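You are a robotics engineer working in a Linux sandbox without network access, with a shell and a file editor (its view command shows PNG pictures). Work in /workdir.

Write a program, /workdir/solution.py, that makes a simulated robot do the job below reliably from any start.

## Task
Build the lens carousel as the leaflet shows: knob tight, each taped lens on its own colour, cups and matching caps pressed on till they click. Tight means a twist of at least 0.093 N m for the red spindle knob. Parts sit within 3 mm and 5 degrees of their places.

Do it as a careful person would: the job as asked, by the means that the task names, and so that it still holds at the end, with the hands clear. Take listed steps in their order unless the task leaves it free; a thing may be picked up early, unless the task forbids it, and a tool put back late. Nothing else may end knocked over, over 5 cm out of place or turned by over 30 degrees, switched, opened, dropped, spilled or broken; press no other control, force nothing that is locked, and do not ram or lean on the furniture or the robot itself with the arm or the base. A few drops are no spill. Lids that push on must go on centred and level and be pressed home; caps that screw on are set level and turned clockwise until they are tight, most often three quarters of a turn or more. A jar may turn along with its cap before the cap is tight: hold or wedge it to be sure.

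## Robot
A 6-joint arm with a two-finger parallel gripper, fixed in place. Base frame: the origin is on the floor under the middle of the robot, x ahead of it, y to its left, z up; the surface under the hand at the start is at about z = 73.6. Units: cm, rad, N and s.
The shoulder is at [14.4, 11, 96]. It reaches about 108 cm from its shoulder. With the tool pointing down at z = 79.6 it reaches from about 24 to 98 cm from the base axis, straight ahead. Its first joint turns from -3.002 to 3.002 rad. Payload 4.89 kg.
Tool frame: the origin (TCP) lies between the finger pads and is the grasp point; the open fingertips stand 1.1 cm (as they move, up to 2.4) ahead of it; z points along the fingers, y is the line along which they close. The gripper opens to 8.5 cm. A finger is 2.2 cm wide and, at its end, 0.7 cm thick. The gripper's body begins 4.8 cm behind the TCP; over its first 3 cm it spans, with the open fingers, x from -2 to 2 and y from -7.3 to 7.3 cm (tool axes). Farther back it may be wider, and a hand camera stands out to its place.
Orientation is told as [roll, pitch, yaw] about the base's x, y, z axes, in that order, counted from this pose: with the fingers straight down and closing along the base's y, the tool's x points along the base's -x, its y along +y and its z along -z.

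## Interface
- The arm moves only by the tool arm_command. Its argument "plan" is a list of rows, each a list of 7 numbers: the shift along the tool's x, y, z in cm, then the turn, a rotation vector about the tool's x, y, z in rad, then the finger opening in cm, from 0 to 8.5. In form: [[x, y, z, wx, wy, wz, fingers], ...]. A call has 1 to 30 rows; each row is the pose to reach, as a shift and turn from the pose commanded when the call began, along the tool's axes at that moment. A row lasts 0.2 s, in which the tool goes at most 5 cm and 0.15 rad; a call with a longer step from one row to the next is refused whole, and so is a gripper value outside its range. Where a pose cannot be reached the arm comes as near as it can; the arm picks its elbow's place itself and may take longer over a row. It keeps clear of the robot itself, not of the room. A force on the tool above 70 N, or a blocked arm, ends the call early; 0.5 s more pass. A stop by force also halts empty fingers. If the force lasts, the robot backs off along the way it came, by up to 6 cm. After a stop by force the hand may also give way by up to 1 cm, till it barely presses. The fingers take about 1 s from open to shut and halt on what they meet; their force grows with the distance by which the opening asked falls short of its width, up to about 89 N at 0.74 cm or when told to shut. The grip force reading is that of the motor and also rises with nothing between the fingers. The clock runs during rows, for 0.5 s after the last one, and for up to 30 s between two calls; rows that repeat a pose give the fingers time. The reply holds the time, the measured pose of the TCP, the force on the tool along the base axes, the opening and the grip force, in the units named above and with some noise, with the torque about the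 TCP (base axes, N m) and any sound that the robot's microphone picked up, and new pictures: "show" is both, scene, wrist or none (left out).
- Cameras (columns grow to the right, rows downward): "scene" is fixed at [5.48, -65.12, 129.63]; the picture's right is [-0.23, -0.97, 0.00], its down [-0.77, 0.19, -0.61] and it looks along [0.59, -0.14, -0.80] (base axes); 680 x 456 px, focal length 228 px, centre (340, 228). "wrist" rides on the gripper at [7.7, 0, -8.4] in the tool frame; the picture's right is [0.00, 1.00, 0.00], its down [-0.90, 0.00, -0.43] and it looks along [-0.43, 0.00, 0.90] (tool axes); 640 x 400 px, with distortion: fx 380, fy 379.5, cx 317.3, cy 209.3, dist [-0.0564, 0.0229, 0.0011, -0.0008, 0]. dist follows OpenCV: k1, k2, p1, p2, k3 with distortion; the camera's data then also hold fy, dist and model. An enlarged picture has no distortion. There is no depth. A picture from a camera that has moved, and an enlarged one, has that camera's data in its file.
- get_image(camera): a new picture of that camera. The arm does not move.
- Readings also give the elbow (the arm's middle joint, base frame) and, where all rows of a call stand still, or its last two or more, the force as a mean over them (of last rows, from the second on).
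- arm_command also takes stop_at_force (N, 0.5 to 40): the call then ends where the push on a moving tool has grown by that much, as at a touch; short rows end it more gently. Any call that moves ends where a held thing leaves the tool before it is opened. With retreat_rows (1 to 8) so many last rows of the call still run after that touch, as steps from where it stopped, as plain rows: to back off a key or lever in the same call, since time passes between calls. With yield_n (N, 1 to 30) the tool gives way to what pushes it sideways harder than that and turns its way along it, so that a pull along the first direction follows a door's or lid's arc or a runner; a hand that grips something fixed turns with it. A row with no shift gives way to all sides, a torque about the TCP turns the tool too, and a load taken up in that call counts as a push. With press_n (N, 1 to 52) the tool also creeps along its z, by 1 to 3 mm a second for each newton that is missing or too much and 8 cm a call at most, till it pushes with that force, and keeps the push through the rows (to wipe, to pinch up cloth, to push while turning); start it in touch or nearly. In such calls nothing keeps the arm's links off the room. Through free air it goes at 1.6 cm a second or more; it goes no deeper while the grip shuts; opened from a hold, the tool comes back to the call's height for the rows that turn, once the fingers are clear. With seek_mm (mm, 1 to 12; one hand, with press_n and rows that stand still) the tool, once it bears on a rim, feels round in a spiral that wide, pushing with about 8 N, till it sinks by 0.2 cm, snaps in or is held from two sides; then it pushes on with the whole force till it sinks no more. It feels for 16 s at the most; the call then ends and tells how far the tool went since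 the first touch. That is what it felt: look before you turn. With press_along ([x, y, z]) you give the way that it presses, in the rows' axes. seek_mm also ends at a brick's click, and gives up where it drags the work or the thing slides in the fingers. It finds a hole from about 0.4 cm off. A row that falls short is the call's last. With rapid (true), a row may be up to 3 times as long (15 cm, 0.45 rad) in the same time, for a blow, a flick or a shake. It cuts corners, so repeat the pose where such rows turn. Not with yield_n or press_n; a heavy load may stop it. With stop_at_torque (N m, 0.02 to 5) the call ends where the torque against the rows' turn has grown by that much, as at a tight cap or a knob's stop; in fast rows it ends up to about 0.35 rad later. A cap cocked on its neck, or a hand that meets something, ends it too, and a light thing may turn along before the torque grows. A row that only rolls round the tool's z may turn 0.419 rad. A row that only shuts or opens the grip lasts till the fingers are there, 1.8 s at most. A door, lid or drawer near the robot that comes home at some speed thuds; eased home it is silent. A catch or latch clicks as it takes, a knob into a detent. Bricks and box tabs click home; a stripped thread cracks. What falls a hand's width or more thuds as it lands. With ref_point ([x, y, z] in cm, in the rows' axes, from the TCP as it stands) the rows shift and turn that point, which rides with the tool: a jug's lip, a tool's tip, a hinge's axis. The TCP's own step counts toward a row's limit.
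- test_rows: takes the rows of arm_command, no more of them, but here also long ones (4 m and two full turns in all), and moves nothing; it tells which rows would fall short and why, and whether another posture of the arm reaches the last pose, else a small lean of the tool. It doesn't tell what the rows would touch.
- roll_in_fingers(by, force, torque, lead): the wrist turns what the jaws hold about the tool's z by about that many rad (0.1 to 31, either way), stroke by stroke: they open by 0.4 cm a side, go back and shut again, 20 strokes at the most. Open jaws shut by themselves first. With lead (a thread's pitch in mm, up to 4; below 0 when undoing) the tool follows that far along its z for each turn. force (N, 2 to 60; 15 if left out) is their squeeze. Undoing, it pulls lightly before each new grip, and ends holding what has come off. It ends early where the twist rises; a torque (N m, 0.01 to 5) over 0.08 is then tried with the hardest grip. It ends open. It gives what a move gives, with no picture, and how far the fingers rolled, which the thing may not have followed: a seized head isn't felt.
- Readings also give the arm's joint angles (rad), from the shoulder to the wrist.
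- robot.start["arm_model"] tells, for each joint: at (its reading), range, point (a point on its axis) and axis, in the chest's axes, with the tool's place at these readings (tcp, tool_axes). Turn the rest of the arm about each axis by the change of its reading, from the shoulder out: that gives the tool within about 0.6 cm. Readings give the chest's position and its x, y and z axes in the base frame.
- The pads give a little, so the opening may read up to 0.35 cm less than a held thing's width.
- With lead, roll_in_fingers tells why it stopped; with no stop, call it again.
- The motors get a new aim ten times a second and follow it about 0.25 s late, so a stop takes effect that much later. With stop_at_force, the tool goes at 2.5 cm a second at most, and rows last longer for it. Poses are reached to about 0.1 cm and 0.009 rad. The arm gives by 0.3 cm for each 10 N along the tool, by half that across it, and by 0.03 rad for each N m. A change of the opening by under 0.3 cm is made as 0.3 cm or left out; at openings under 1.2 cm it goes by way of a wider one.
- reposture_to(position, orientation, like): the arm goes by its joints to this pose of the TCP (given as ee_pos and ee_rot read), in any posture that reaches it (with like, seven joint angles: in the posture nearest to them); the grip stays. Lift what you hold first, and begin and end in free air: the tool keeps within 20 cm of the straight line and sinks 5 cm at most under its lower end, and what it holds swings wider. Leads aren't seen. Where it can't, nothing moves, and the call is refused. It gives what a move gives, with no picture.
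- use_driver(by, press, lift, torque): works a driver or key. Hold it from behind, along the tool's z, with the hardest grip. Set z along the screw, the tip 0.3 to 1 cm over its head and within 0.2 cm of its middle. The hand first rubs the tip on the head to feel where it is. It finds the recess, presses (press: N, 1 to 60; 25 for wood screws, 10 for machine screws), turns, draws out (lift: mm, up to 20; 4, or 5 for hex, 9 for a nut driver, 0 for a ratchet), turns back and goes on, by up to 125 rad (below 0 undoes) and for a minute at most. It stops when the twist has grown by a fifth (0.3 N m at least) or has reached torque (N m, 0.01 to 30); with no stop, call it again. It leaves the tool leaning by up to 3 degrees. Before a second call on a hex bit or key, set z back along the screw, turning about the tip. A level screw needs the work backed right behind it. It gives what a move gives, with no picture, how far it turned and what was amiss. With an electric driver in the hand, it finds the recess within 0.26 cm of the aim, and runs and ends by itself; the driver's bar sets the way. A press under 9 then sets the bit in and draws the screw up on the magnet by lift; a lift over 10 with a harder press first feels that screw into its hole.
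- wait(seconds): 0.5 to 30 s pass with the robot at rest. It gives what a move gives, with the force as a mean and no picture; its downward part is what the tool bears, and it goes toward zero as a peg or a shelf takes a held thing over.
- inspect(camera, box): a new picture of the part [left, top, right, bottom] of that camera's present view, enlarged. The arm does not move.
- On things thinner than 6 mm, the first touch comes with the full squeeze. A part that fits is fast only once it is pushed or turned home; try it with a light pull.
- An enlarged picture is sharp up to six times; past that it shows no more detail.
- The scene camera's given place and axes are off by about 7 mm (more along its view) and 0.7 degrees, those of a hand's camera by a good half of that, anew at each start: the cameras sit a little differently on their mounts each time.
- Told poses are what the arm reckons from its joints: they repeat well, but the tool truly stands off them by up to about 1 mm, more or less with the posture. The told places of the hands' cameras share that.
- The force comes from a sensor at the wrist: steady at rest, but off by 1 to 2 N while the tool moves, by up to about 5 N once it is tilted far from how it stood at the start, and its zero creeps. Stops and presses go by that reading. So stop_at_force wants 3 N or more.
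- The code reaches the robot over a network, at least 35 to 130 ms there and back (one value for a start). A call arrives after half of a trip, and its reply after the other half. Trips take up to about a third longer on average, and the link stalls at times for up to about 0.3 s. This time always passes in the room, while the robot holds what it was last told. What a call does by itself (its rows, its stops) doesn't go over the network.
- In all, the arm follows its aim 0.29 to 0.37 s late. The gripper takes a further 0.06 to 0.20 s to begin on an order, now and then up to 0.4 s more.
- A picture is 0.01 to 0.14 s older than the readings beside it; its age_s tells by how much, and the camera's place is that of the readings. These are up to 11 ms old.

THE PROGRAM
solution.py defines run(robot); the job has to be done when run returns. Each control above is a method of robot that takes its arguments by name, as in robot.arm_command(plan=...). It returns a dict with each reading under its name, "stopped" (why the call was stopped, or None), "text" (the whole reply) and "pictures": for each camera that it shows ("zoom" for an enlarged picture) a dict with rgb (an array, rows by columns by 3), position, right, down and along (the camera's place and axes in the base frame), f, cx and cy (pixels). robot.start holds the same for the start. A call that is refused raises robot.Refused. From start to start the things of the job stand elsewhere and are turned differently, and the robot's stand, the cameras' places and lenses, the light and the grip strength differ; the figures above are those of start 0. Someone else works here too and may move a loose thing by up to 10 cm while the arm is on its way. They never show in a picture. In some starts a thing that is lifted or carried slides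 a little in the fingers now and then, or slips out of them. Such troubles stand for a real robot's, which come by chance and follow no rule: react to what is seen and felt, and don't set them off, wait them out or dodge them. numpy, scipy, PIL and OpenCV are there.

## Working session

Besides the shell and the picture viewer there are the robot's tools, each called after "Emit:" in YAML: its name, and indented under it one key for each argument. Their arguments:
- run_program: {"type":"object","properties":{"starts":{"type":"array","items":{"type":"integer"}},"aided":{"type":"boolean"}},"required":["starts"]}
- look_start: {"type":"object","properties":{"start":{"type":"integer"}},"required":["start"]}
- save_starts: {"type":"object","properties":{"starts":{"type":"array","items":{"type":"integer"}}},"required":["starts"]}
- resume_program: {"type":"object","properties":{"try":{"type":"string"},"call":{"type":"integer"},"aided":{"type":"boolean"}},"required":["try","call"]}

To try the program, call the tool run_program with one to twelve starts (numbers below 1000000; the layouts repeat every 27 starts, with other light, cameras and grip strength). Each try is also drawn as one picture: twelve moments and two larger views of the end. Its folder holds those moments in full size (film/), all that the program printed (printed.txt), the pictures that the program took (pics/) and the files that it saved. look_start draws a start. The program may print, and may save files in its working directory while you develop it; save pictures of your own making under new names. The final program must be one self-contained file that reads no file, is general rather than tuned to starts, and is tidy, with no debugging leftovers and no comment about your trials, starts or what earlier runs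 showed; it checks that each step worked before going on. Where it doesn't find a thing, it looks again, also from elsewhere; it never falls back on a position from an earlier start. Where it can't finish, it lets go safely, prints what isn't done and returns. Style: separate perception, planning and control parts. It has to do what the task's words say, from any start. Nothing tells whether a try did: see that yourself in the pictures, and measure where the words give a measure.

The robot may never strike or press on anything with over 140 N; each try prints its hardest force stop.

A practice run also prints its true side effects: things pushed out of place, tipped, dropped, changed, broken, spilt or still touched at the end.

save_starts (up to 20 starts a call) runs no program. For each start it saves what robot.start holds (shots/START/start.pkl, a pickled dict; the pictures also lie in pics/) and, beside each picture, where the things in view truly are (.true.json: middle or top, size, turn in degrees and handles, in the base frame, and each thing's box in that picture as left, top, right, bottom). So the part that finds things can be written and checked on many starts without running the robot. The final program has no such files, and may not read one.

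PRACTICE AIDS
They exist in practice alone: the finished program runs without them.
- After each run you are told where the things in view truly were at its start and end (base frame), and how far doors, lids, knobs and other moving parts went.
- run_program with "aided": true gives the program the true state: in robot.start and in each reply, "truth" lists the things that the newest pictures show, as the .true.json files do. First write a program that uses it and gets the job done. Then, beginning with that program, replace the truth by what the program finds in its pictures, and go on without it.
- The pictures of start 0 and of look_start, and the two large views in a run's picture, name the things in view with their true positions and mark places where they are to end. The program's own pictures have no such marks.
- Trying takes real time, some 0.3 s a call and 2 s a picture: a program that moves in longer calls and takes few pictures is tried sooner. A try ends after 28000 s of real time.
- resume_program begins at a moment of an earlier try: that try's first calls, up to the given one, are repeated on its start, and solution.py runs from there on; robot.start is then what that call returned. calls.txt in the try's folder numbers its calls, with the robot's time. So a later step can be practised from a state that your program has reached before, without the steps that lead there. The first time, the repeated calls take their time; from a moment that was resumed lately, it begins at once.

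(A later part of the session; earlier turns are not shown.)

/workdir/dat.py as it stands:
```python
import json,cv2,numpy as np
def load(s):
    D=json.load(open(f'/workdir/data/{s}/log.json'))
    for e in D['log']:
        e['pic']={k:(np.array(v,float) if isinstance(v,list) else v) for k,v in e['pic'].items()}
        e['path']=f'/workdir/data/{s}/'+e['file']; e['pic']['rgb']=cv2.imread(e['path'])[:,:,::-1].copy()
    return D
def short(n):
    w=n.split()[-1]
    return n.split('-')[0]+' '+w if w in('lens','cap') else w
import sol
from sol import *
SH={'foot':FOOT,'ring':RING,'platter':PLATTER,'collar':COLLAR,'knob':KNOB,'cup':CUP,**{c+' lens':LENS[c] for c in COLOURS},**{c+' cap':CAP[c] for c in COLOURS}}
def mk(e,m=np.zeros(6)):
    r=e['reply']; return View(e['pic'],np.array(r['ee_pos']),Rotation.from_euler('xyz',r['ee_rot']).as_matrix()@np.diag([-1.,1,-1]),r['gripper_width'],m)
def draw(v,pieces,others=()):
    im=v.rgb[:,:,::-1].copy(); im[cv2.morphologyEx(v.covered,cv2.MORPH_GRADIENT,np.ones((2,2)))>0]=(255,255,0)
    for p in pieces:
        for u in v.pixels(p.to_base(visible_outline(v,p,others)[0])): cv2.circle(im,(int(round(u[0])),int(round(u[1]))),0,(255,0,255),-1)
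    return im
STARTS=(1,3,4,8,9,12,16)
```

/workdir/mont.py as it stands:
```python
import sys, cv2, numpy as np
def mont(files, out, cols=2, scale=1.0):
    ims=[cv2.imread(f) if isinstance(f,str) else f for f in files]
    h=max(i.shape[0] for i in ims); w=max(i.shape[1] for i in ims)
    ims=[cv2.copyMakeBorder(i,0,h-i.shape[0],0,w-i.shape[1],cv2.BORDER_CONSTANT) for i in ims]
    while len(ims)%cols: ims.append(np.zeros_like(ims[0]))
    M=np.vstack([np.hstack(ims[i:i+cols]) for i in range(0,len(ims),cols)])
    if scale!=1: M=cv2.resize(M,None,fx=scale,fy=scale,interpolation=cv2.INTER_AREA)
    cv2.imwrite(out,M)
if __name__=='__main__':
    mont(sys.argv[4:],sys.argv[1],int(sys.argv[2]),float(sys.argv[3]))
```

```bash
cd /workdir && cat src/m_plan.py; cat e2.py; cat ed.py; ls runs | tail -5
```

```text
# --------------------------------------------------------------------------------------------
# Planning
# --------------------------------------------------------------------------------------------

FINGER_GAP = 1.4
LEAST_STRETCH = 30
LEAN_RANGE = -1.05, 0.9
YAWS = np.linspace(-math.pi, math.pi, 40, endpoint=False)
WRIST_HOUSING = 6.0 * np.vstack([-UP, heading(YAWS[::5]), 0.71 * (heading(YAWS[::5]) - UP)])
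LEANS = sorted([0, 0.08, 0.16, 0.24, 0.32, 0.4, -0.08, -0.16, -0.24, -0.32, -0.4, -0.5, -0.6, -0.7,
                -0.8, -0.9], key=abs)


class Linkage:
    """The arm's proportions, to tell which poses it reaches."""

    def __init__(self, start):
        model = start["arm_model"]
        points, axes = np.array(model["point"]), np.array(model["axis"])
        wrist = points[6] + axes[6] * ((points[5] - points[6]) @ axes[6])

        def length(a, b):
            return np.linalg.norm(np.cross(a - b, axes[1]))

        self.shoulder = np.array(start["chest position"]) + points[0]
        self.span = length(points[3], points[1]) + length(points[4], points[3])
        self.knuckle = length(wrist, points[4])
        self.sideways = (wrist - points[0]) @ axes[1]
        self.hand = np.linalg.norm(model["tcp"] - wrist)
        self.swing = list(model["range"][0])
        self.roll = model["range"][6][1] - 0.12

    def bearing(self, point):
        return math.atan2(point[1] - self.shoulder[1], point[0] - self.shoulder[0])

    def spot(self, bearing, distance, z):
        return at_height(self.shoulder + distance * heading(bearing), z)

    def joints(self, pose):
        """The first joint's angle, and the middles of the wrist's three joints from the hand back."""
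        down = pose.axes[:, 2]
        wrist = pose.tcp - self.hand * down
        first = self.bearing(wrist) - math.asin(min(self.sideways / apart(wrist, self.shoulder), 1))
        across = heading(first + math.pi / 2)
        out = np.cross(down, across)
        knuckle = wrist - self.knuckle * out / np.linalg.norm(out)
        return first, np.array([wrist, knuckle, knuckle - self.sideways * across])

    def posture(self, pose):
        """The stretch that the arm has to spare, and its first and last joint's angles."""
        back, _, down = pose.axes.T
        first, (wrist, knuckle, forearm) = self.joints(pose)
        out = wrist - knuckle
        spare = self.span - np.linalg.norm(forearm - self.shoulder)
        return spare, first, math.atan2(np.cross(back, out) @ down, -out @ back)

    def points(self, pose, body):
        """Points on the wrist and on a body that is given in the tool frame."""
        wrist = self.joints(pose)[1][:, None] + WRIST_HOUSING
        return np.vstack([pose.tcp + body @ pose.axes.T, *wrist])

    def keep_off(self, pose):
        """Narrows the first joint's range where the arm has met the stand at this pose."""
        first = self.joints(pose)[0]
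        for end, side in enumerate((-1, 1)):
            if side * (self.swing[end] - first) < 0.15:
                self.swing[end] = first - side * 0.03

    def reaches(self, pose, spare=1.2):
        left, first, last = self.posture(pose)
        return (left > spare and self.swing[0] < first < self.swing[1] and abs(last) < self.roll
                and not self.cramp(pose))

    def cramp(self, pose):
        """By how much the wrist would be too near the shoulder."""
        return max(LEAST_STRETCH - apart(pose.tcp - self.hand * pose.axes[:, 2], self.shoulder), 0)

    def within_reach(self, pose):
        """The pose, moved in or out as far as the arm needs."""
        pose = pose.shifted(self.cramp(pose) * heading(self.bearing(pose.tcp)))
        for _ in range(3):
            spare, first, _ = self.posture(pose)
            if spare > 0.5 and self.swing[0] <= first <= self.swing[1]:
                break
            bearing = self.bearing(pose.tcp) + np.clip(first, *self.swing) - first
            distance = apart(pose.tcp, self.shoulder) - max(0.6 - spare, 0)
            pose = replace(pose, tcp=self.spot(bearing, distance, pose.tcp[2]))
        return pose

    def unwound_yaw(self, pose):
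        _, first, last = self.posture(pose)
        return first - last + wrap(pose.yaw - first + last)

    def line(self, start, goal, stride):
        """Poses along a straight line; the wrist turns evenly and the way round that it can."""
        def swing(tcp):
            return self.joints(Pose(tcp, 0, 0))[0]

        twists = [self.unwound_yaw(pose) - swing(pose.tcp) for pose in (start, goal)]
        marks = np.linspace(0, 1, 21)
        tcps = start.tcp + marks[:, None] * (goal.tcp - start.tcp)
        yaws = np.interp(marks, [0, 1], twists) + [swing(tcp) for tcp in tcps]
        leans = np.interp(marks, [0, 1], [start.lean, goal.lean])
        effort = np.maximum(np.linalg.norm(np.diff(tcps, axis=0), axis=1) / stride,
                            np.hypot(np.diff(yaws), np.diff(leans)) / 0.12) + 1e-6
        effort = np.concatenate([[0], np.cumsum(effort)])
        rows = np.linspace(0, effort[-1], math.ceil(effort[-1]) + 1)[1:]
        table = np.column_stack([np.interp(rows, effort, column) for column in (*tcps.T, yaws, leans)])
        return [self.within_reach(Pose(row[:3], row[3], row[4])) for row in table]


def columns_of(piece):
    """Upright cylinders (x, y, top, radius) that enclose a piece."""
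    if piece.axes[2, 2] < 0.999:
        return [(*point, 0.6) for point in piece.rims()]
    section = piece.shape.section
    return [(*(piece.place + corner[1] * UP), corner[0]) for corner in section
            if (section >= corner).all(1).sum() == 1]


def gaps(points, columns):
    """How far each point is beside, and above, each of the columns near them."""
    reach = columns[:, 3:] + 3
    near = (columns[:, :2] > points[:, :2].min(0) - reach) & (columns[:, :2] < points[:, :2].max(0) + reach)
    columns = columns[near.all(1)]
    return cdist(points[:, :2], columns[:, :2]) - columns[:, 3], points[:, 2:] - columns[:, 2]


def clearance(points, columns):
    """The least distance from the points to the columns that reach up to them."""
    beside, above = gaps(points, columns[columns[:, 2] > points[:, 2].min() - 0.05])
    corner = (beside > 0) & (above > 0)
    return np.where(corner, np.hypot(beside, above), np.maximum(beside, above)).min(initial=9.0)


def lift_needed(points, columns, floor, margin=1.1):
    """How far the points must rise to pass over the columns and the floor."""
    beside, above = gaps(points, columns)
    return (margin - above)[beside < margin].max(initial=floor - points[:, 2].min())


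def outside(points, ground):
    """How far each point lies outside the part of the table that the ground's points span."""
    hull = cv2.convexHull(ground[:, :2].astype(np.float32))
    return np.array([max(-cv2.pointPolygonTest(hull, (float(x), float(y)), True), 0) for x, y, _ in points])


def cheapest(options):
    """Of options that each begin with their cost, the best; None where none will do."""
    return min((option for option in options if option[0] < math.inf), key=lambda o: o[0], default=None)


class Planner:
    """Chooses holds and poses among the columns. Yaws that have failed are shunned."""

    def __init__(self, linkage, table, columns, shunned):
        self.linkage, self.table, self.columns, self.shunned = linkage, table, columns, shunned

    def cost(self, pose, hand, rise, columns):
        """How awkward it is to have the hand at a pose and go straight up from it."""
        linkage = self.linkage
        if not (linkage.reaches(pose) and linkage.reaches(pose.shifted(rise * UP), 0.6)):
            return math.inf
        points = linkage.points(pose, hand)
        room = clearance(points, columns)
        if room < -0.3 or points[:, 2].min() < self.table + 0.12:
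            return math.inf
        spare, _, last = linkage.posture(pose)
        return (2 * max(1.6 - room, 0) ** 2 + 4 * (room < 0.1) + 0.1 * abs(last) + 0.3 * max(3 - spare, 0)
                + sum(1.5 for yaw in self.shunned if abs(wrap(pose.yaw - yaw)) < 0.5))

    def stance(self, hold, place, rise):
        """The cost and pose of the roomiest way to have a part stand at a place."""
        hand, columns = hand_points(hold.shape.width + FINGER_GAP), self.columns
        columns = columns[apart(columns[:, :3], place) + columns[:, 3] > hold.shape.width / 2 + 0.2]
        poses = [hold.pose(place, yaw) for yaw in self.linkage.bearing(place) + YAWS]
        return cheapest((self.cost(pose, hand, rise, columns), pose) for pose in poses) or (math.inf, None)

    def least_lean(self, shape, place, rise):
        return next((abs(lean) for lean in LEANS if self.stance(planned_hold(shape, lean), place, rise)[1]), 0.0)

    def grasp(self, piece, goal=None, rise=0, most_lean=1.0):
        """The hold and pose in which to take a standing part so that it can be set at the goal."""
        best = math.inf, None
        for lean in LEANS:
            penalty = 4 * abs(lean)
            if penalty > best[0] or abs(lean) > most_lean:
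                break
            hold = planned_hold(piece.shape, lean)
            cost, pose = self.stance(hold, piece.place, 7)
            if goal is not None and cost + penalty < best[0]:
                cost += self.stance(hold, goal, rise)[0]
            if cost + penalty < best[0]:
                best = cost + penalty, (hold, pose)
        return best[1]

    def rescue(self, piece):
        """The hold and pose in which to take a fallen part so that it can be turned most upright."""
        shape, axis = piece.shape, piece.axes[:, 2]
        hand = np.vstack([hand_points(shape.width + FINGER_GAP), hand_points(shape.width)])
        band = piece.to_base((shape.band_low + shape.band_high) / 2 * UP)
        options = []
        for yaw in math.atan2(axis[1], axis[0]) + YAWS:
            skew = abs(axis @ heading(yaw + math.pi / 2))
            for lean in np.linspace(*LEAN_RANGE, 27) if skew < 0.1 else ():
                axes, level = tool_axes(yaw, lean), wrap(lean + math.atan2(axis @ heading(yaw), axis[2]))
                tilts = resting_tilts(level)
                if not tilts or shape is PLATTER and not -0.7 < level < 0.4:
                    continue
                for side, depth in grid([0.7 * math.sin(lean), 0.75, -0.75], [1.0, 0.7, 0.45, 0.25, 0.1]):
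                    tcp = band - axes @ [side, 0, tip_ahead(shape.width) - depth]
                    penalty = (8 * abs(tilts[0]) + 2 * level ** 2 + lean ** 2 + 10 * skew - depth
                               + abs(side - 0.7 * math.sin(lean)))
                    options.append((penalty, Hold(shape, (piece.place - tcp) @ axes, level), Pose(tcp, yaw, lean)))
        best = math.inf, None
        for penalty, hold, pose in sorted(options, key=lambda option: option[0]):
            if penalty < best[0] and (cost := penalty + self.cost(pose, hand, 7, self.columns)) < best[0]:
                best = cost, (hold, pose)
        return best[1]

    def rest(self, hold, spots):
        """The pose in which to lay a held part on the table: upright if it can be, else on its side."""
        hand, options = hand_points(hold.shape.width + FINGER_GAP), []
        for tilt, yaw in itertools.product(resting_tilts(hold.lean), YAWS[::2]):
            lean = wrap(hold.lean + tilt)
            axes = tool_axes(yaw, lean)
            piece = hold.piece(np.zeros(3), axes)
            lowest = piece.rims()[:, 2].min()
            fall = max(lowest - (hand @ axes[2]).min() + 0.15, 0)
            for rank, spot in enumerate(spots if fall < 1.0 else ()):
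                pose = Pose(spot - at_height(piece.middle, lowest - fall), yaw, lean)
                outward = piece.axes[:, 2] @ heading(self.linkage.bearing(spot))
                cost = self.cost(pose, hand, 4, self.columns) + 8 * abs(tilt) + 2 * outward + 0.1 * rank
                options.append((cost, pose))
        best = cheapest(options)

    def poke(self, shape, spot):
        """The pose in which the shut fingertips bear on a spot of a part."""
        holds = (Hold(shape, np.array([0.45 * np.sign(lean), 0, tip_ahead(0)]), lean) for lean in LEANS)
        return next(filter(None, (self.stance(hold, spot, 4)[1] for hold in holds)), None)

    def free_spots(self, shape, near, ground):
        """Roomy places for a part in easy reach, the best first."""
        spots = grid(*(np.arange(ground[:, k].min(), ground[:, k].max(), 2.5) for k in (0, 1)), [self.table])
        spots = np.vstack([spots[outside(spots, ground) == 0], ground])
        room = gaps(spots, self.columns)[0].min(1) - shape.radius
        distance = apart(spots, self.linkage.shoulder)
        merit = np.minimum(room, 6) - 0.15 * np.maximum(abs(distance - 66) - 5, 0) - 0.03 * apart(spots, near)
        order = np.argsort(-merit)
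        return spots[order][room[order] > 0.5][:12]


def planned_hold(shape, lean):
    """The hold with the fingertips' lower corners as far down the part as they may go."""
    axes = tool_axes(0, lean)
    side = 0.55 * np.clip(lean / 0.3, -1, 1)
    rise = shape.band_low + (1.1 - abs(side)) * abs(math.sin(lean))
    return Hold(shape, np.array([side, 0, tip_ahead(shape.width)]) - rise * axes[2], lean)


def resting_tilts(level):
    """The ways up in which the hand can lay down a part that it holds level at this lean."""
    return [tilt for tilt in (0, -math.pi / 2, math.pi / 2)
            if LEAN_RANGE[0] < wrap(level + tilt) < LEAN_RANGE[1]]


def viewpoint(linkage, body, columns, floor, point, yaw, lean):
    """A clear pose from which the camera looks closely at a point."""
    lean = np.clip(lean, -0.7, 0.5)
    axes = tool_axes(yaw, lean)
    for back in range(11, 36):
        pose = linkage.within_reach(Pose(point - axes @ [3.5, 0, back], yaw, lean))
        if lift_needed(linkage.points(pose, body), columns, floor, 1.2) <= 0:
            return pose
    raise Setback("there is no room to look")


def high_route(linkage, body, columns, floor, start, goal):
    """Poses that lead up, across above everything, and down to the goal."""
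    def raised(pose):
        return linkage.within_reach(replace(pose, tcp=at_height(pose.tcp, level)))

    level = max(start.tcp[2], goal.tcp[2])
    for _ in range(2):
        across = [raised(start)] + linkage.line(raised(start), raised(goal), 1.5)
        level += max(0, *(lift_needed(linkage.points(pose, body), columns, floor) for pose in across))
    corners = [start] + [raised(pose) for pose in (start, goal) if level > pose.tcp[2] + 0.1] + [goal]
    return [pose for here, there in zip(corners, corners[1:])
            for pose in linkage.line(here, there, 4.0) + [there]]


def bare_track(radius, columns, ground, start, goal):
    """A level track for a thing of this radius that keeps over bare table as far as it can."""
    corners = np.vstack([ground, start, goal])
    cells = grid(*(np.arange(corners[:, k].min() - 3, corners[:, k].max() + 3, 1.5) for k in (0, 1)),
                 [ground[0, 2]])
    beside, above = gaps(cells, columns)
    toll = 1 + (ramp(beside - radius, 4.0, 0.5) ** 2 * (3 - above)).max(1) + outside(cells, ground) ** 2 / 4
    tree = KDTree(cells[:, :2])
    a, b = tree.query_pairs(2.2, output_type="ndarray").T
    graph = coo_matrix(((toll[a] + toll[b]) * apart(cells[a], cells[b]), (a, b)), 2 * (len(cells),))
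    first, last = tree.query([start[:2], goal[:2]])[1]
    onward = csgraph.dijkstra(graph, directed=False, indices=last, return_predecessors=True)[1]
    path = [first]
    while path[-1] != last:
        path.append(onward[path[-1]])
    track = np.vstack([start, cells[path[1:-1]], goal])
    track[1:-1] = uniform_filter1d(track, 3, axis=0)[1:-1]
    return track


def low_route(linkage, body, columns, floor, start, goal, track):
    """Poses along a track, no higher than they need be: a part that slips out has not far to fall."""
    turns = [start] + linkage.line(start, replace(goal, tcp=at_height(goal.tcp, start.tcp[2])), 4.0)
    yaws, leans = np.unwrap([pose.yaw for pose in turns]), [pose.lean for pose in turns]
    marks = np.linspace(0, 1, max(len(turns), math.ceil(1.3 * len(track))))
    table = np.column_stack([np.interp(marks, np.linspace(0, 1, len(column)), column)
                             for column in (track[:, 0], track[:, 1], yaws, leans)])
    poses = [linkage.within_reach(Pose(at_height(row, floor + 3), row[2], row[3])) for row in table]
    lifts = maximum_filter1d([lift_needed(linkage.points(pose, body), columns, floor) for pose in poses], 5)
    corners = [start] + [pose.shifted(lift * UP) for pose, lift in zip(poses, lifts)] + [goal]
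    route = []
    for here, there in zip(corners, corners[1:]):
        route += linkage.line(here, there, 2.0) + [there] * int(abs(there.tcp[2] - here.tcp[2]) > 1.5)
    return route + [goal]




# fault injection for practice: the fingers open on the way now and then
_follow = Arm.follow
_rng = [None]
_armed = [False]
_pick = Handler.pick
_done = Counter()


def _pick2(self, piece, plan):
    if _rng[0] is None:
        _rng[0] = np.random.default_rng(int(self.scout.first_view.rgb.sum()) + 2)
    _pick(self, piece, plan)
    _armed[0] = _rng[0].random() < 0.45 and not _done[piece.shape]
    if piece.shape is KNOB and not _done[KNOB]:
        _done[KNOB] += 1
        _armed[0] = False
        arm, planner = self.arm, self.planner()
        spot = planner.free_spots(KNOB, arm.tcp, self.bench.ground)[0]
        self.carry(lambda: Pose(spot + 4.5 * UP, self.linkage.bearing(spot) + 2.4, -0.95))
        held, arm.hold = arm.held, None
        arm.grip(5)
        arm.dropped = held
        raise Setback("INJECTED tumble of knob")


def _follow2(self, poses):
    poses = list(poses)
    if self.hold and _armed[0] and len(poses) > 6 and (_rng[0].random() < 0.4 or poses[-1].tcp[2] > poses[0].tcp[2] + 3):
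        _armed[0] = False
        _done[self.hold.shape] += 1
        k = int(_rng[0].integers(len(poses) // 3, len(poses) - 1))
        _follow(self, poses[:k] + [poses[k - 1]])
        log("INJECT", self.hold.shape.name, self.held.place)
        held, self.hold = self.held, None
        self.opening = min(self.width + 1.0, 8.5)
        self.send([self.row(p.tcp - self.tcp, p.axes) for p in poses[k:k + 1]])
        self.dropped = held
        raise Setback("INJ " + held.shape.name[:8])
    _follow(self, poses)


def print(*a):
    import builtins
    if "Trying" not in a[0]:
        builtins.print(*a)
    log("PRINT", *a)


Handler.pick = _pick2
Arm.follow = _follow2
TRIES = 7
def sub(f,a,b):
    f='/workdir/src/'+f
    s=open(f).read()
    assert s.count(a)==1,(f,a,s.count(a))
    open(f,'w').write(s.replace(a,b))
028_start28
028_start29
028_start32
028_start36
028_start7
```

```bash
cd /workdir && sed -n 270,345p src/t_job.py; tail -30 runs/028_start28/log.txt | cut -c1-220; ls runs/028_start28 | head -20
```

```text
        return np.linalg.norm(hold.offset - before.offset) > 0.3 or abs(hold.lean - before.lean) > 0.04

    def check_seat(self, seat):
        """Looks past the held part whether its seat is still there."""
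        if is_missing(self.look_closely(seat.support), seat.support, self.hiding(seat.support)):
            raise Setback(f"the {seat.support.shape.name} has moved")

    def overviews(self, point):
        """Pictures of the surroundings of a point from above, each from another side."""
        bearing, distance = self.linkage.bearing(point), apart(point, self.linkage.shoulder)
        tcp = self.linkage.spot(bearing, np.clip(distance, 42, 84), self.bench.table + SURVEY_HEIGHT)
        self.arm.opening = FULL_OPEN
        for twist in (0, -1.7, 1.7):
            self.travel(self.linkage.within_reach(Pose(tcp, bearing + twist, -0.05)))
            yield self.picture()

    def search(self, lost):
        """Guesses for a lost part: round where it was last, then farther and farther off."""
        bench, searched = self.bench, []
        for point in [lost.middle, *sorted(bench.ground, key=lambda place: apart(place, lost.middle))]:
            if all(apart(point, other) > 12 for other in searched):
                searched.append(point)
                views = list(self.overviews(point))
                for view in views:
                    self.refresh(view)
                yield from guess_upright(views, lost, bench.table, bench.loose + bench.built)
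                yield from guess_fallen(views, lost.shape, bench.table, bench.loose + bench.built)

    def look_round(self, piece):
        """Close-ups of a piece from three sides."""
        views = []
        for twist in (2.0, 0, -2.0):
            self.go_and_look(piece, Pose(piece.middle, self.linkage.bearing(piece.middle) + twist, 0.15))
            views.append(self.close_up(piece.middle, max(piece.shape.radius, piece.shape.height / 2) + 2.2))
        return views

    def find_lost(self):
        bench, dismissed = self.bench, []
        for guess in self.search(bench.lost[0]):
            if self.linkage.posture(Pose(guess.middle, self.linkage.bearing(guess.middle), 0.7))[0] < 0:
                continue
            if sum(apart(guess.middle, other.middle) < 1 for other in dismissed) > 1:
                continue
            views = self.look_round(guess)
            found = scrutinise(views, guess, bench.table, self.hiding(guess))
            log("locate", found.shape.name, guess.score, found.middle, found.axes[:, 2], found.score, view=views[1], pieces=[found])
            if found.score > SURE and may_rest(found, bench.table, bench.loose + bench.built):
                bench.lost.pop(0)
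                bench.loose.append(found)
                return
            dismissed.append(guess)
        raise Setback(f"the {bench.lost[0].shape.name} was not found")

    def find_carousel(self):
        """Finds again where the carousel stands and how its platter is turned."""
        bench = self.bench
        base = max(bench.built, key=lambda piece: piece.shape.radius)
        for view in self.overviews(base.place):
            found = choose(spot(view, [base.shape], base.place[2]), [base.shape], 0.18)
            log("carousel", found and (found[0].place, found[0].score), view=view, pieces=found)
            if found:
                bench.move_carousel(pin_down(view, found[0], 0.2).place - base.place)
                if base.shape is FOOT or self.read_discs(view, base):
                    return
        raise Setback("the carousel was not found")

    def read_discs(self, view, platter):
        bench = self.bench
        places, score = find_discs(view, platter)
        if bench.discs:
            bench.move_carousel(0, min((bench.angle_between(bench.discs["blue"].place, place)
                                        for place in places), key=abs))
        tall = [piece for piece in bench.built if piece.top[2] > places[0, 2] + 1]
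        discs = score > 0.15 and name_discs([self.close_up(place, 3.6) for place in places], places, tall)
        if discs and bench.discs:
            bench.move_carousel(0, bench.angle_between(bench.discs["blue"].place, discs["blue"].place))
carry [66.90 -16.52 81.12] 0.00 0.01 [29.41 -0.48 -0.48]
  same/slid 0.64 0.64 [0.00 0.00 -0.01] -0.00
hold [0.05 -0.00 -0.01] 0.00 0.64 5.04 @v105
  same/slid -0.01 0.16 [-0.64 0.00 1.18] -0.32
hold [-0.15 0.13 0.00] 0.00 -0.01 4.85 @v106
PRINT Trying again: the white-taped lens sits badly in the fingers.
  same/slid -0.00 0.18 [-0.88 -0.01 1.27] -0.29
hold [0.14 0.13 -0.00] -0.00 -0.00 4.85 @v107
PRINT Trying again: the white-taped lens sits badly in the fingers.
  same/slid 0.01 0.17 [-1.31 0.03 1.04] -0.41
hold [-0.13 0.09 -0.00] 0.00 0.01 4.85 @v108
PRINT Trying again: the white-taped lens sits badly in the fingers.
  same/slid -0.00 0.19 [-1.23 -0.00 1.12] -0.40
hold [-0.14 0.10 0.00] 0.00 -0.00 4.85 @v109
PRINT Trying again: the white-taped lens sits badly in the fingers.
  same/slid 0.01 0.18 [-0.89 -0.00 1.21] -0.31
hold [0.12 0.12 -0.00] -0.00 0.01 4.85 @v110
PRINT Trying again: the white-taped lens sits badly in the fingers.
  same/slid 0.01 0.17 [-1.40 0.03 0.91] -0.42
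hold [-0.13 0.08 0.00] 0.00 0.01 4.85 @v111
PRINT Stopped, as the white-taped lens sits badly in the fingers. Not done: white-taped lens, yellow-taped lens, green-taped lens, blue-taped lens, white-dotted cap, yellow-dotted cap, green-dotted cap, blue-dotted cap.
  same/slid 0.01 0.18 [-0.92 0.01 1.28] -0.29
hold [0.14 0.12 -0.00] -0.00 0.01 4.85 @v112
PRINT The hand is not clear yet: the white-taped lens sits badly in the fingers.
  same/slid 0.01 0.19 [-1.37 -0.00 0.72] -0.44
hold [-0.14 0.05 0.00] 0.00 0.01 4.85 @v113
PRINT The hand is not clear yet: the white-taped lens sits badly in the fingers.
  same/slid 0.01 0.18 [-0.58 -0.00 1.22] -0.30
hold [-0.16 0.12 0.00] 0.00 0.01 4.85 @v114
PRINT The hand is not clear yet: the white-taped lens sits badly in the fingers.
calls.txt
film
film.png
log.txt
pics
printed.txt
solution.py
state150.pkl
state221.pkl
state291.pkl
state410.pkl
state496.pkl
state541.pkl
state588.pkl
state649.pkl
state89.pkl
v000.jpg
v001.jpg
v002.jpg
v003.jpg
```

```bash
cd /workdir && cat t3.py; cat rv.py; grep -n -B12 -A3 "did not run down" runs/028_*/log.txt | grep -v "same/slid" | cut -c1-260 | head -60; grep -c "askew" runs/02[3-8]_*/log.txt | grep -v ":0"
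```

```text
from rv import *
import sol,time,pickle
sol.log=lambda *a,**k: print(' ',[np.round(x,2).tolist() if not isinstance(x,str) else x for x in a])
from builtins import print
def state(run):
    f=max(glob.glob(f'runs/{run}/state*.pkl'),key=lambda f:int(re.findall(r'state(\d+)',f)[0]))
    s=pickle.load(open(f,'rb'))
    return [Piece(sol._SHAPES[n],p,a) for n,p,a in s['loose']+s['built']], int(re.findall(r'state(\d+)',f)[0])
for run,sh,mid in (('027_start14',KNOB,(71.11,-22.25,74.27)),('027_start19',KNOB,(64.71,-24.35,74.44)),('027_start28',KNOB,(74.27,1.25,74.15)),('027_start7',CAP['yellow'],(51.8,-45.8,85.9))):
    T=mount(run)[1]; others,n0=state(run); others=[o for o in others if o.shape is not sh]
    W=[int(n.split('_')[0]) for n in names(run)]; Z=[int(n.split('_')[0]) for n in names(run,'zoom')]
    tri=[W[i:i+3] for i in range(len(W)-2) if W[i]>n0 and W[i+2]-W[i]<=7]
    w=tri[1] if run.endswith('14') else tri[0]
    V=[view(run,f'{n}_wrist') for n in w]
    lost=Piece(sh,np.array(mid)-sh.height/2*UP)
    t=time.time(); g=guess_upright(V,lost,T,others); print(run,w,[(p.middle.round(1),round(p.score,2)) for p in g],round(time.time()-t,1))
    if sh is KNOB:
        z=[n for n in Z if n>w[2]][:3]
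        t=time.time(); p=scrutinise([view(run,f'{n}_zoom') for n in z],lost,T,[]); print(z,p.middle.round(2),p.axes[:,2].round(2),p.score,round(time.time()-t,1))
"""Loads the pictures of a run as Views."""
import json,glob,re,os,cv2,numpy as np
from sol import *
from dat import draw,SH
CAM=np.array([[0,1,0],[-0.9028,0,-0.4301],[-0.4301,0,0.9028]])
def mount(run):
    l=[x for x in open(f'/workdir/runs/{run}/log.txt') if x.startswith('cal')][-1]
    v=[float(x) for x in re.findall(r'-?\d+\.\d+',l)]
    return np.array(v[:3]+[x/1000 for x in v[3:6]]), v[8]
def names(run,kind='wrist'):
    return sorted((os.path.basename(f)[:-4] for f in glob.glob(f'/workdir/runs/{run}/pics/*_{kind}.png')),key=lambda n:int(n.split('_')[0]))
def view(run,name,opening=8.5,m=None):
    p=json.load(open(f'/workdir/runs/{run}/pics/{name}.json'))
    p['rgb']=cv2.imread(f'/workdir/runs/{run}/pics/{name}.png')[:,:,::-1].copy()
    q=p
    if 'zoom' in name and 'tool' not in p:
        q=None
    if q is not None:
        A=np.array([p['right'],p['down'],p['along']]).T@CAM
        tcp=np.array(p['position'])-A@[7.7,0,-8.4]
    else:
        A=np.eye(3); tcp=np.array(p['position'])+[500,0,0]
    v=View(p,tcp,A,opening,mount(run)[0] if m is None else m)
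    if q is None: v.covered[:]=0
    return v
runs/028_start14/log.txt-149-hold [0.03 0.02 0.00] 0.00 0.61 3.15 @v071
runs/028_start14/log.txt-150-rolled [63.40 -43.93 84.31] the grip shut on nothing 11.52 0.00
runs/028_start14/log.txt-151-rolled [63.40 -43.90 84.08] the jaws are shut, and hold nothing 0.00 0.00
runs/028_start14/log.txt-152-rolled [63.37 -43.90 84.08] the grip shut on nothing 0.00 0.00
runs/028_start14/log.txt-153-rolled [63.37 -43.90 84.07] the jaws are shut, and hold nothing 0.00 0.00
runs/028_start14/log.txt-154-rolled [63.36 -43.91 84.07] the grip shut on nothing 0.00 0.00
runs/028_start14/log.txt-155-rolled [63.34 -43.93 84.10] the jaws are shut, and hold nothing 0.00 0.00
runs/028_start14/log.txt-156-rolled [63.37 -43.90 84.08] the grip shut on nothing 0.00 0.00
runs/028_start14/log.txt-157-rolled [63.33 -43.90 84.07] the jaws are shut, and hold nothing 0.00 0.00
runs/028_start14/log.txt-158-rolled [63.33 -43.87 84.09] the jaws are shut, and hold nothing 0.00 0.00
runs/028_start14/log.txt-159-rolled [63.34 -43.88 84.07] the grip shut on nothing 0.00 0.00
runs/028_start14/log.txt:160:PRINT Trying again: the knob did not run down its thread.
runs/028_start14/log.txt-161-carousel [[63.40 -43.78 76.06] 0.40] @v072
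runs/028_start14/log.txt-162-discs 1.83 0.42 @v073
runs/028_start14/log.txt-163-  scrutinise 0.00 [[0.50 0.00] [0.38 -0.03] [0.26 -0.20] [0.23 0.94] [0.22 0.97] [0.20 0.95] [0.19 0.98]]
--
runs/028_start36/log.txt-125-hold [0.01 0.04 -0.01] 0.00 0.68 3.13 @v059
runs/028_start36/log.txt-126-rolled [86.01 -36.00 85.52] None 18.33 4.68
runs/028_start36/log.txt-127-rolled [85.90 -35.90 85.27] the grip shut on nothing 12.57 0.00
runs/028_start36/log.txt-128-rolled [85.96 -35.78 84.54] the twist at the wrist rose to the torque asked for 0.02 1.40
runs/028_start36/log.txt-129-rolled [85.99 -35.80 84.49] the twist at the wrist rose to the torque asked for 0.00 1.40
runs/028_start36/log.txt-130-rolled [86.00 -35.81 84.49] the twist at the wrist rose to the torque asked for 0.02 1.40
runs/028_start36/log.txt-131-rolled [86.01 -35.81 84.49] the twist at the wrist rose to the torque asked for 0.00 1.40
runs/028_start36/log.txt-132-rolled [86.01 -35.81 84.49] the twist at the wrist rose to the torque asked for 0.00 1.40
runs/028_start36/log.txt-133-rolled [86.02 -35.82 84.49] the twist at the wrist rose to the torque asked for 0.00 1.40
runs/028_start36/log.txt-134-rolled [86.03 -35.83 84.49] the twist at the wrist rose to the torque asked for 0.00 1.40
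runs/028_start36/log.txt-135-rolled [86.02 -35.84 84.50] the twist at the wrist rose to the torque asked for 0.00 1.40
runs/028_start36/log.txt:136:PRINT Trying again: the knob did not run down its thread.
runs/028_start36/log.txt-137-carousel [[86.02 -35.81 77.00] 0.58] @v060
runs/028_start36/log.txt-138-discs 1.42 0.23 @v061
runs/028_start36/log.txt-139-  scrutinise 0.00 [[0.27 0.98] [0.25 0.99] [0.25 0.95] [0.25 0.98] [0.24 0.97] [0.22 0.92] [0.20 0.99]]
--
runs/028_start7/log.txt-104-hold [0.02 0.02 0.01] 0.00 0.67 3.20 @v048
runs/028_start7/log.txt-105-rolled [55.90 -50.91 85.53] the grip shut on nothing 12.04 0.00
runs/028_start7/log.txt-106-rolled [55.90 -50.90 85.38] the jaws are shut, and hold nothing 0.00 0.00
runs/028_start7/log.txt-107-rolled [55.87 -50.89 85.41] the jaws are shut, and hold nothing 0.00 0.00
runs/028_start7/log.txt-108-rolled [55.86 -50.89 85.37] the jaws are shut, and hold nothing 0.00 0.00
runs/028_start7/log.txt-109-rolled [55.88 -50.85 85.38] the jaws are shut, and hold nothing 0.00 0.00
runs/028_start7/log.txt-110-rolled [55.84 -50.93 85.38] the jaws are shut, and hold nothing 0.00 0.00
runs/028_start7/log.txt-111-rolled [55.85 -50.88 85.38] the jaws are shut, and hold nothing 0.00 0.00
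runs/028_start7/log.txt-112-rolled [55.86 -50.89 85.38] the jaws are shut, and hold nothing 0.00 0.00
runs/028_start7/log.txt-113-rolled [55.83 -50.90 85.36] the jaws are shut, and hold nothing 0.00 0.00
runs/028_start7/log.txt-114-rolled [55.83 -50.88 85.36] the jaws are shut, and hold nothing 0.00 0.00
runs/028_start7/log.txt:115:PRINT Trying again: the knob did not run down its thread.
runs/028_start7/log.txt-116-carousel [[55.89 -50.95 77.40] 0.58] @v049
runs/028_start7/log.txt-117-discs 1.58 0.49 @v050
runs/028_start7/log.txt-118-  scrutinise 0.00 [[0.65 1.00] [0.64 1.00] [0.62 1.00] [0.55 0.99] [0.54 0.99] [0.54 0.99] [0.54 1.00]]
runs/028_start14/log.txt:1
runs/028_start36/log.txt:2
```

```bash
cd /workdir && grep -n "locate knob" runs/028_start{7,14,36,32,28}/log.txt | cut -c1-200; python3 mont.py tmp/m.png 3 0.6 runs/028_start14/v071.jpg runs/028_start36/v059.jpg runs/028_start7/v048.jpg
```

```text
runs/028_start7/log.txt:93:locate knob 0.75 [59.09 -27.57 75.73] [-0.00 -0.00 1.00] 0.59 @v042
runs/028_start7/log.txt:119:locate knob 0.66 [63.05 -50.85 79.64] [0.00 -0.00 1.00] 0.65 @v051
runs/028_start14/log.txt:113:locate knob 0.76 [69.87 -23.39 74.26] [0.00 0.00 1.00] 0.55 @v052
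runs/028_start14/log.txt:138:locate knob 0.74 [66.54 -24.93 74.37] [-0.01 -0.00 1.00] 0.59 @v065
runs/028_start14/log.txt:164:locate knob 0.35 [61.39 -39.19 78.89] [0.56 -0.83 0.00] 0.50 @v074
runs/028_start14/log.txt:175:locate knob 0.42 [66.58 -25.00 74.82] [-0.95 0.31 -0.01] 0.58 @v079
runs/028_start14/log.txt:186:locate knob 0.74 [66.62 -24.51 74.26] [0.00 0.00 1.00] 0.66 @v084
runs/028_start36/log.txt:81:locate knob 0.74 [61.33 -16.61 75.33] [0.01 -0.00 1.00] 0.59 @v038
runs/028_start36/log.txt:140:locate knob 0.36 [81.39 -34.35 78.82] [0.14 0.12 0.98] 0.27 @v062
runs/028_start36/log.txt:142:locate knob 0.40 [81.16 -34.59 79.83] [0.96 -0.29 -0.00] 0.52 @v063
runs/028_start36/log.txt:155:locate knob 0.36 [71.02 -23.83 75.86] [-0.58 0.82 -0.00] 0.63 @v069
runs/028_start36/log.txt:169:locate knob 0.72 [71.29 -23.85 75.20] [0.00 0.00 1.00] 0.64 @v075
runs/028_start32/log.txt:116:locate knob 0.42 [66.14 -17.44 76.19] [-0.64 0.77 -0.00] 0.57 @v054
runs/028_start32/log.txt:130:locate knob 0.72 [66.30 -16.04 75.59] [0.00 0.00 1.00] 0.67 @v060
runs/028_start28/log.txt:92:locate knob 0.38 [77.55 1.88 74.77] [-0.78 0.63 -0.03] 0.54 @v042
runs/028_start28/log.txt:103:locate knob 0.73 [77.03 0.94 74.17] [0.00 0.00 1.00] 0.64 @v047
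```

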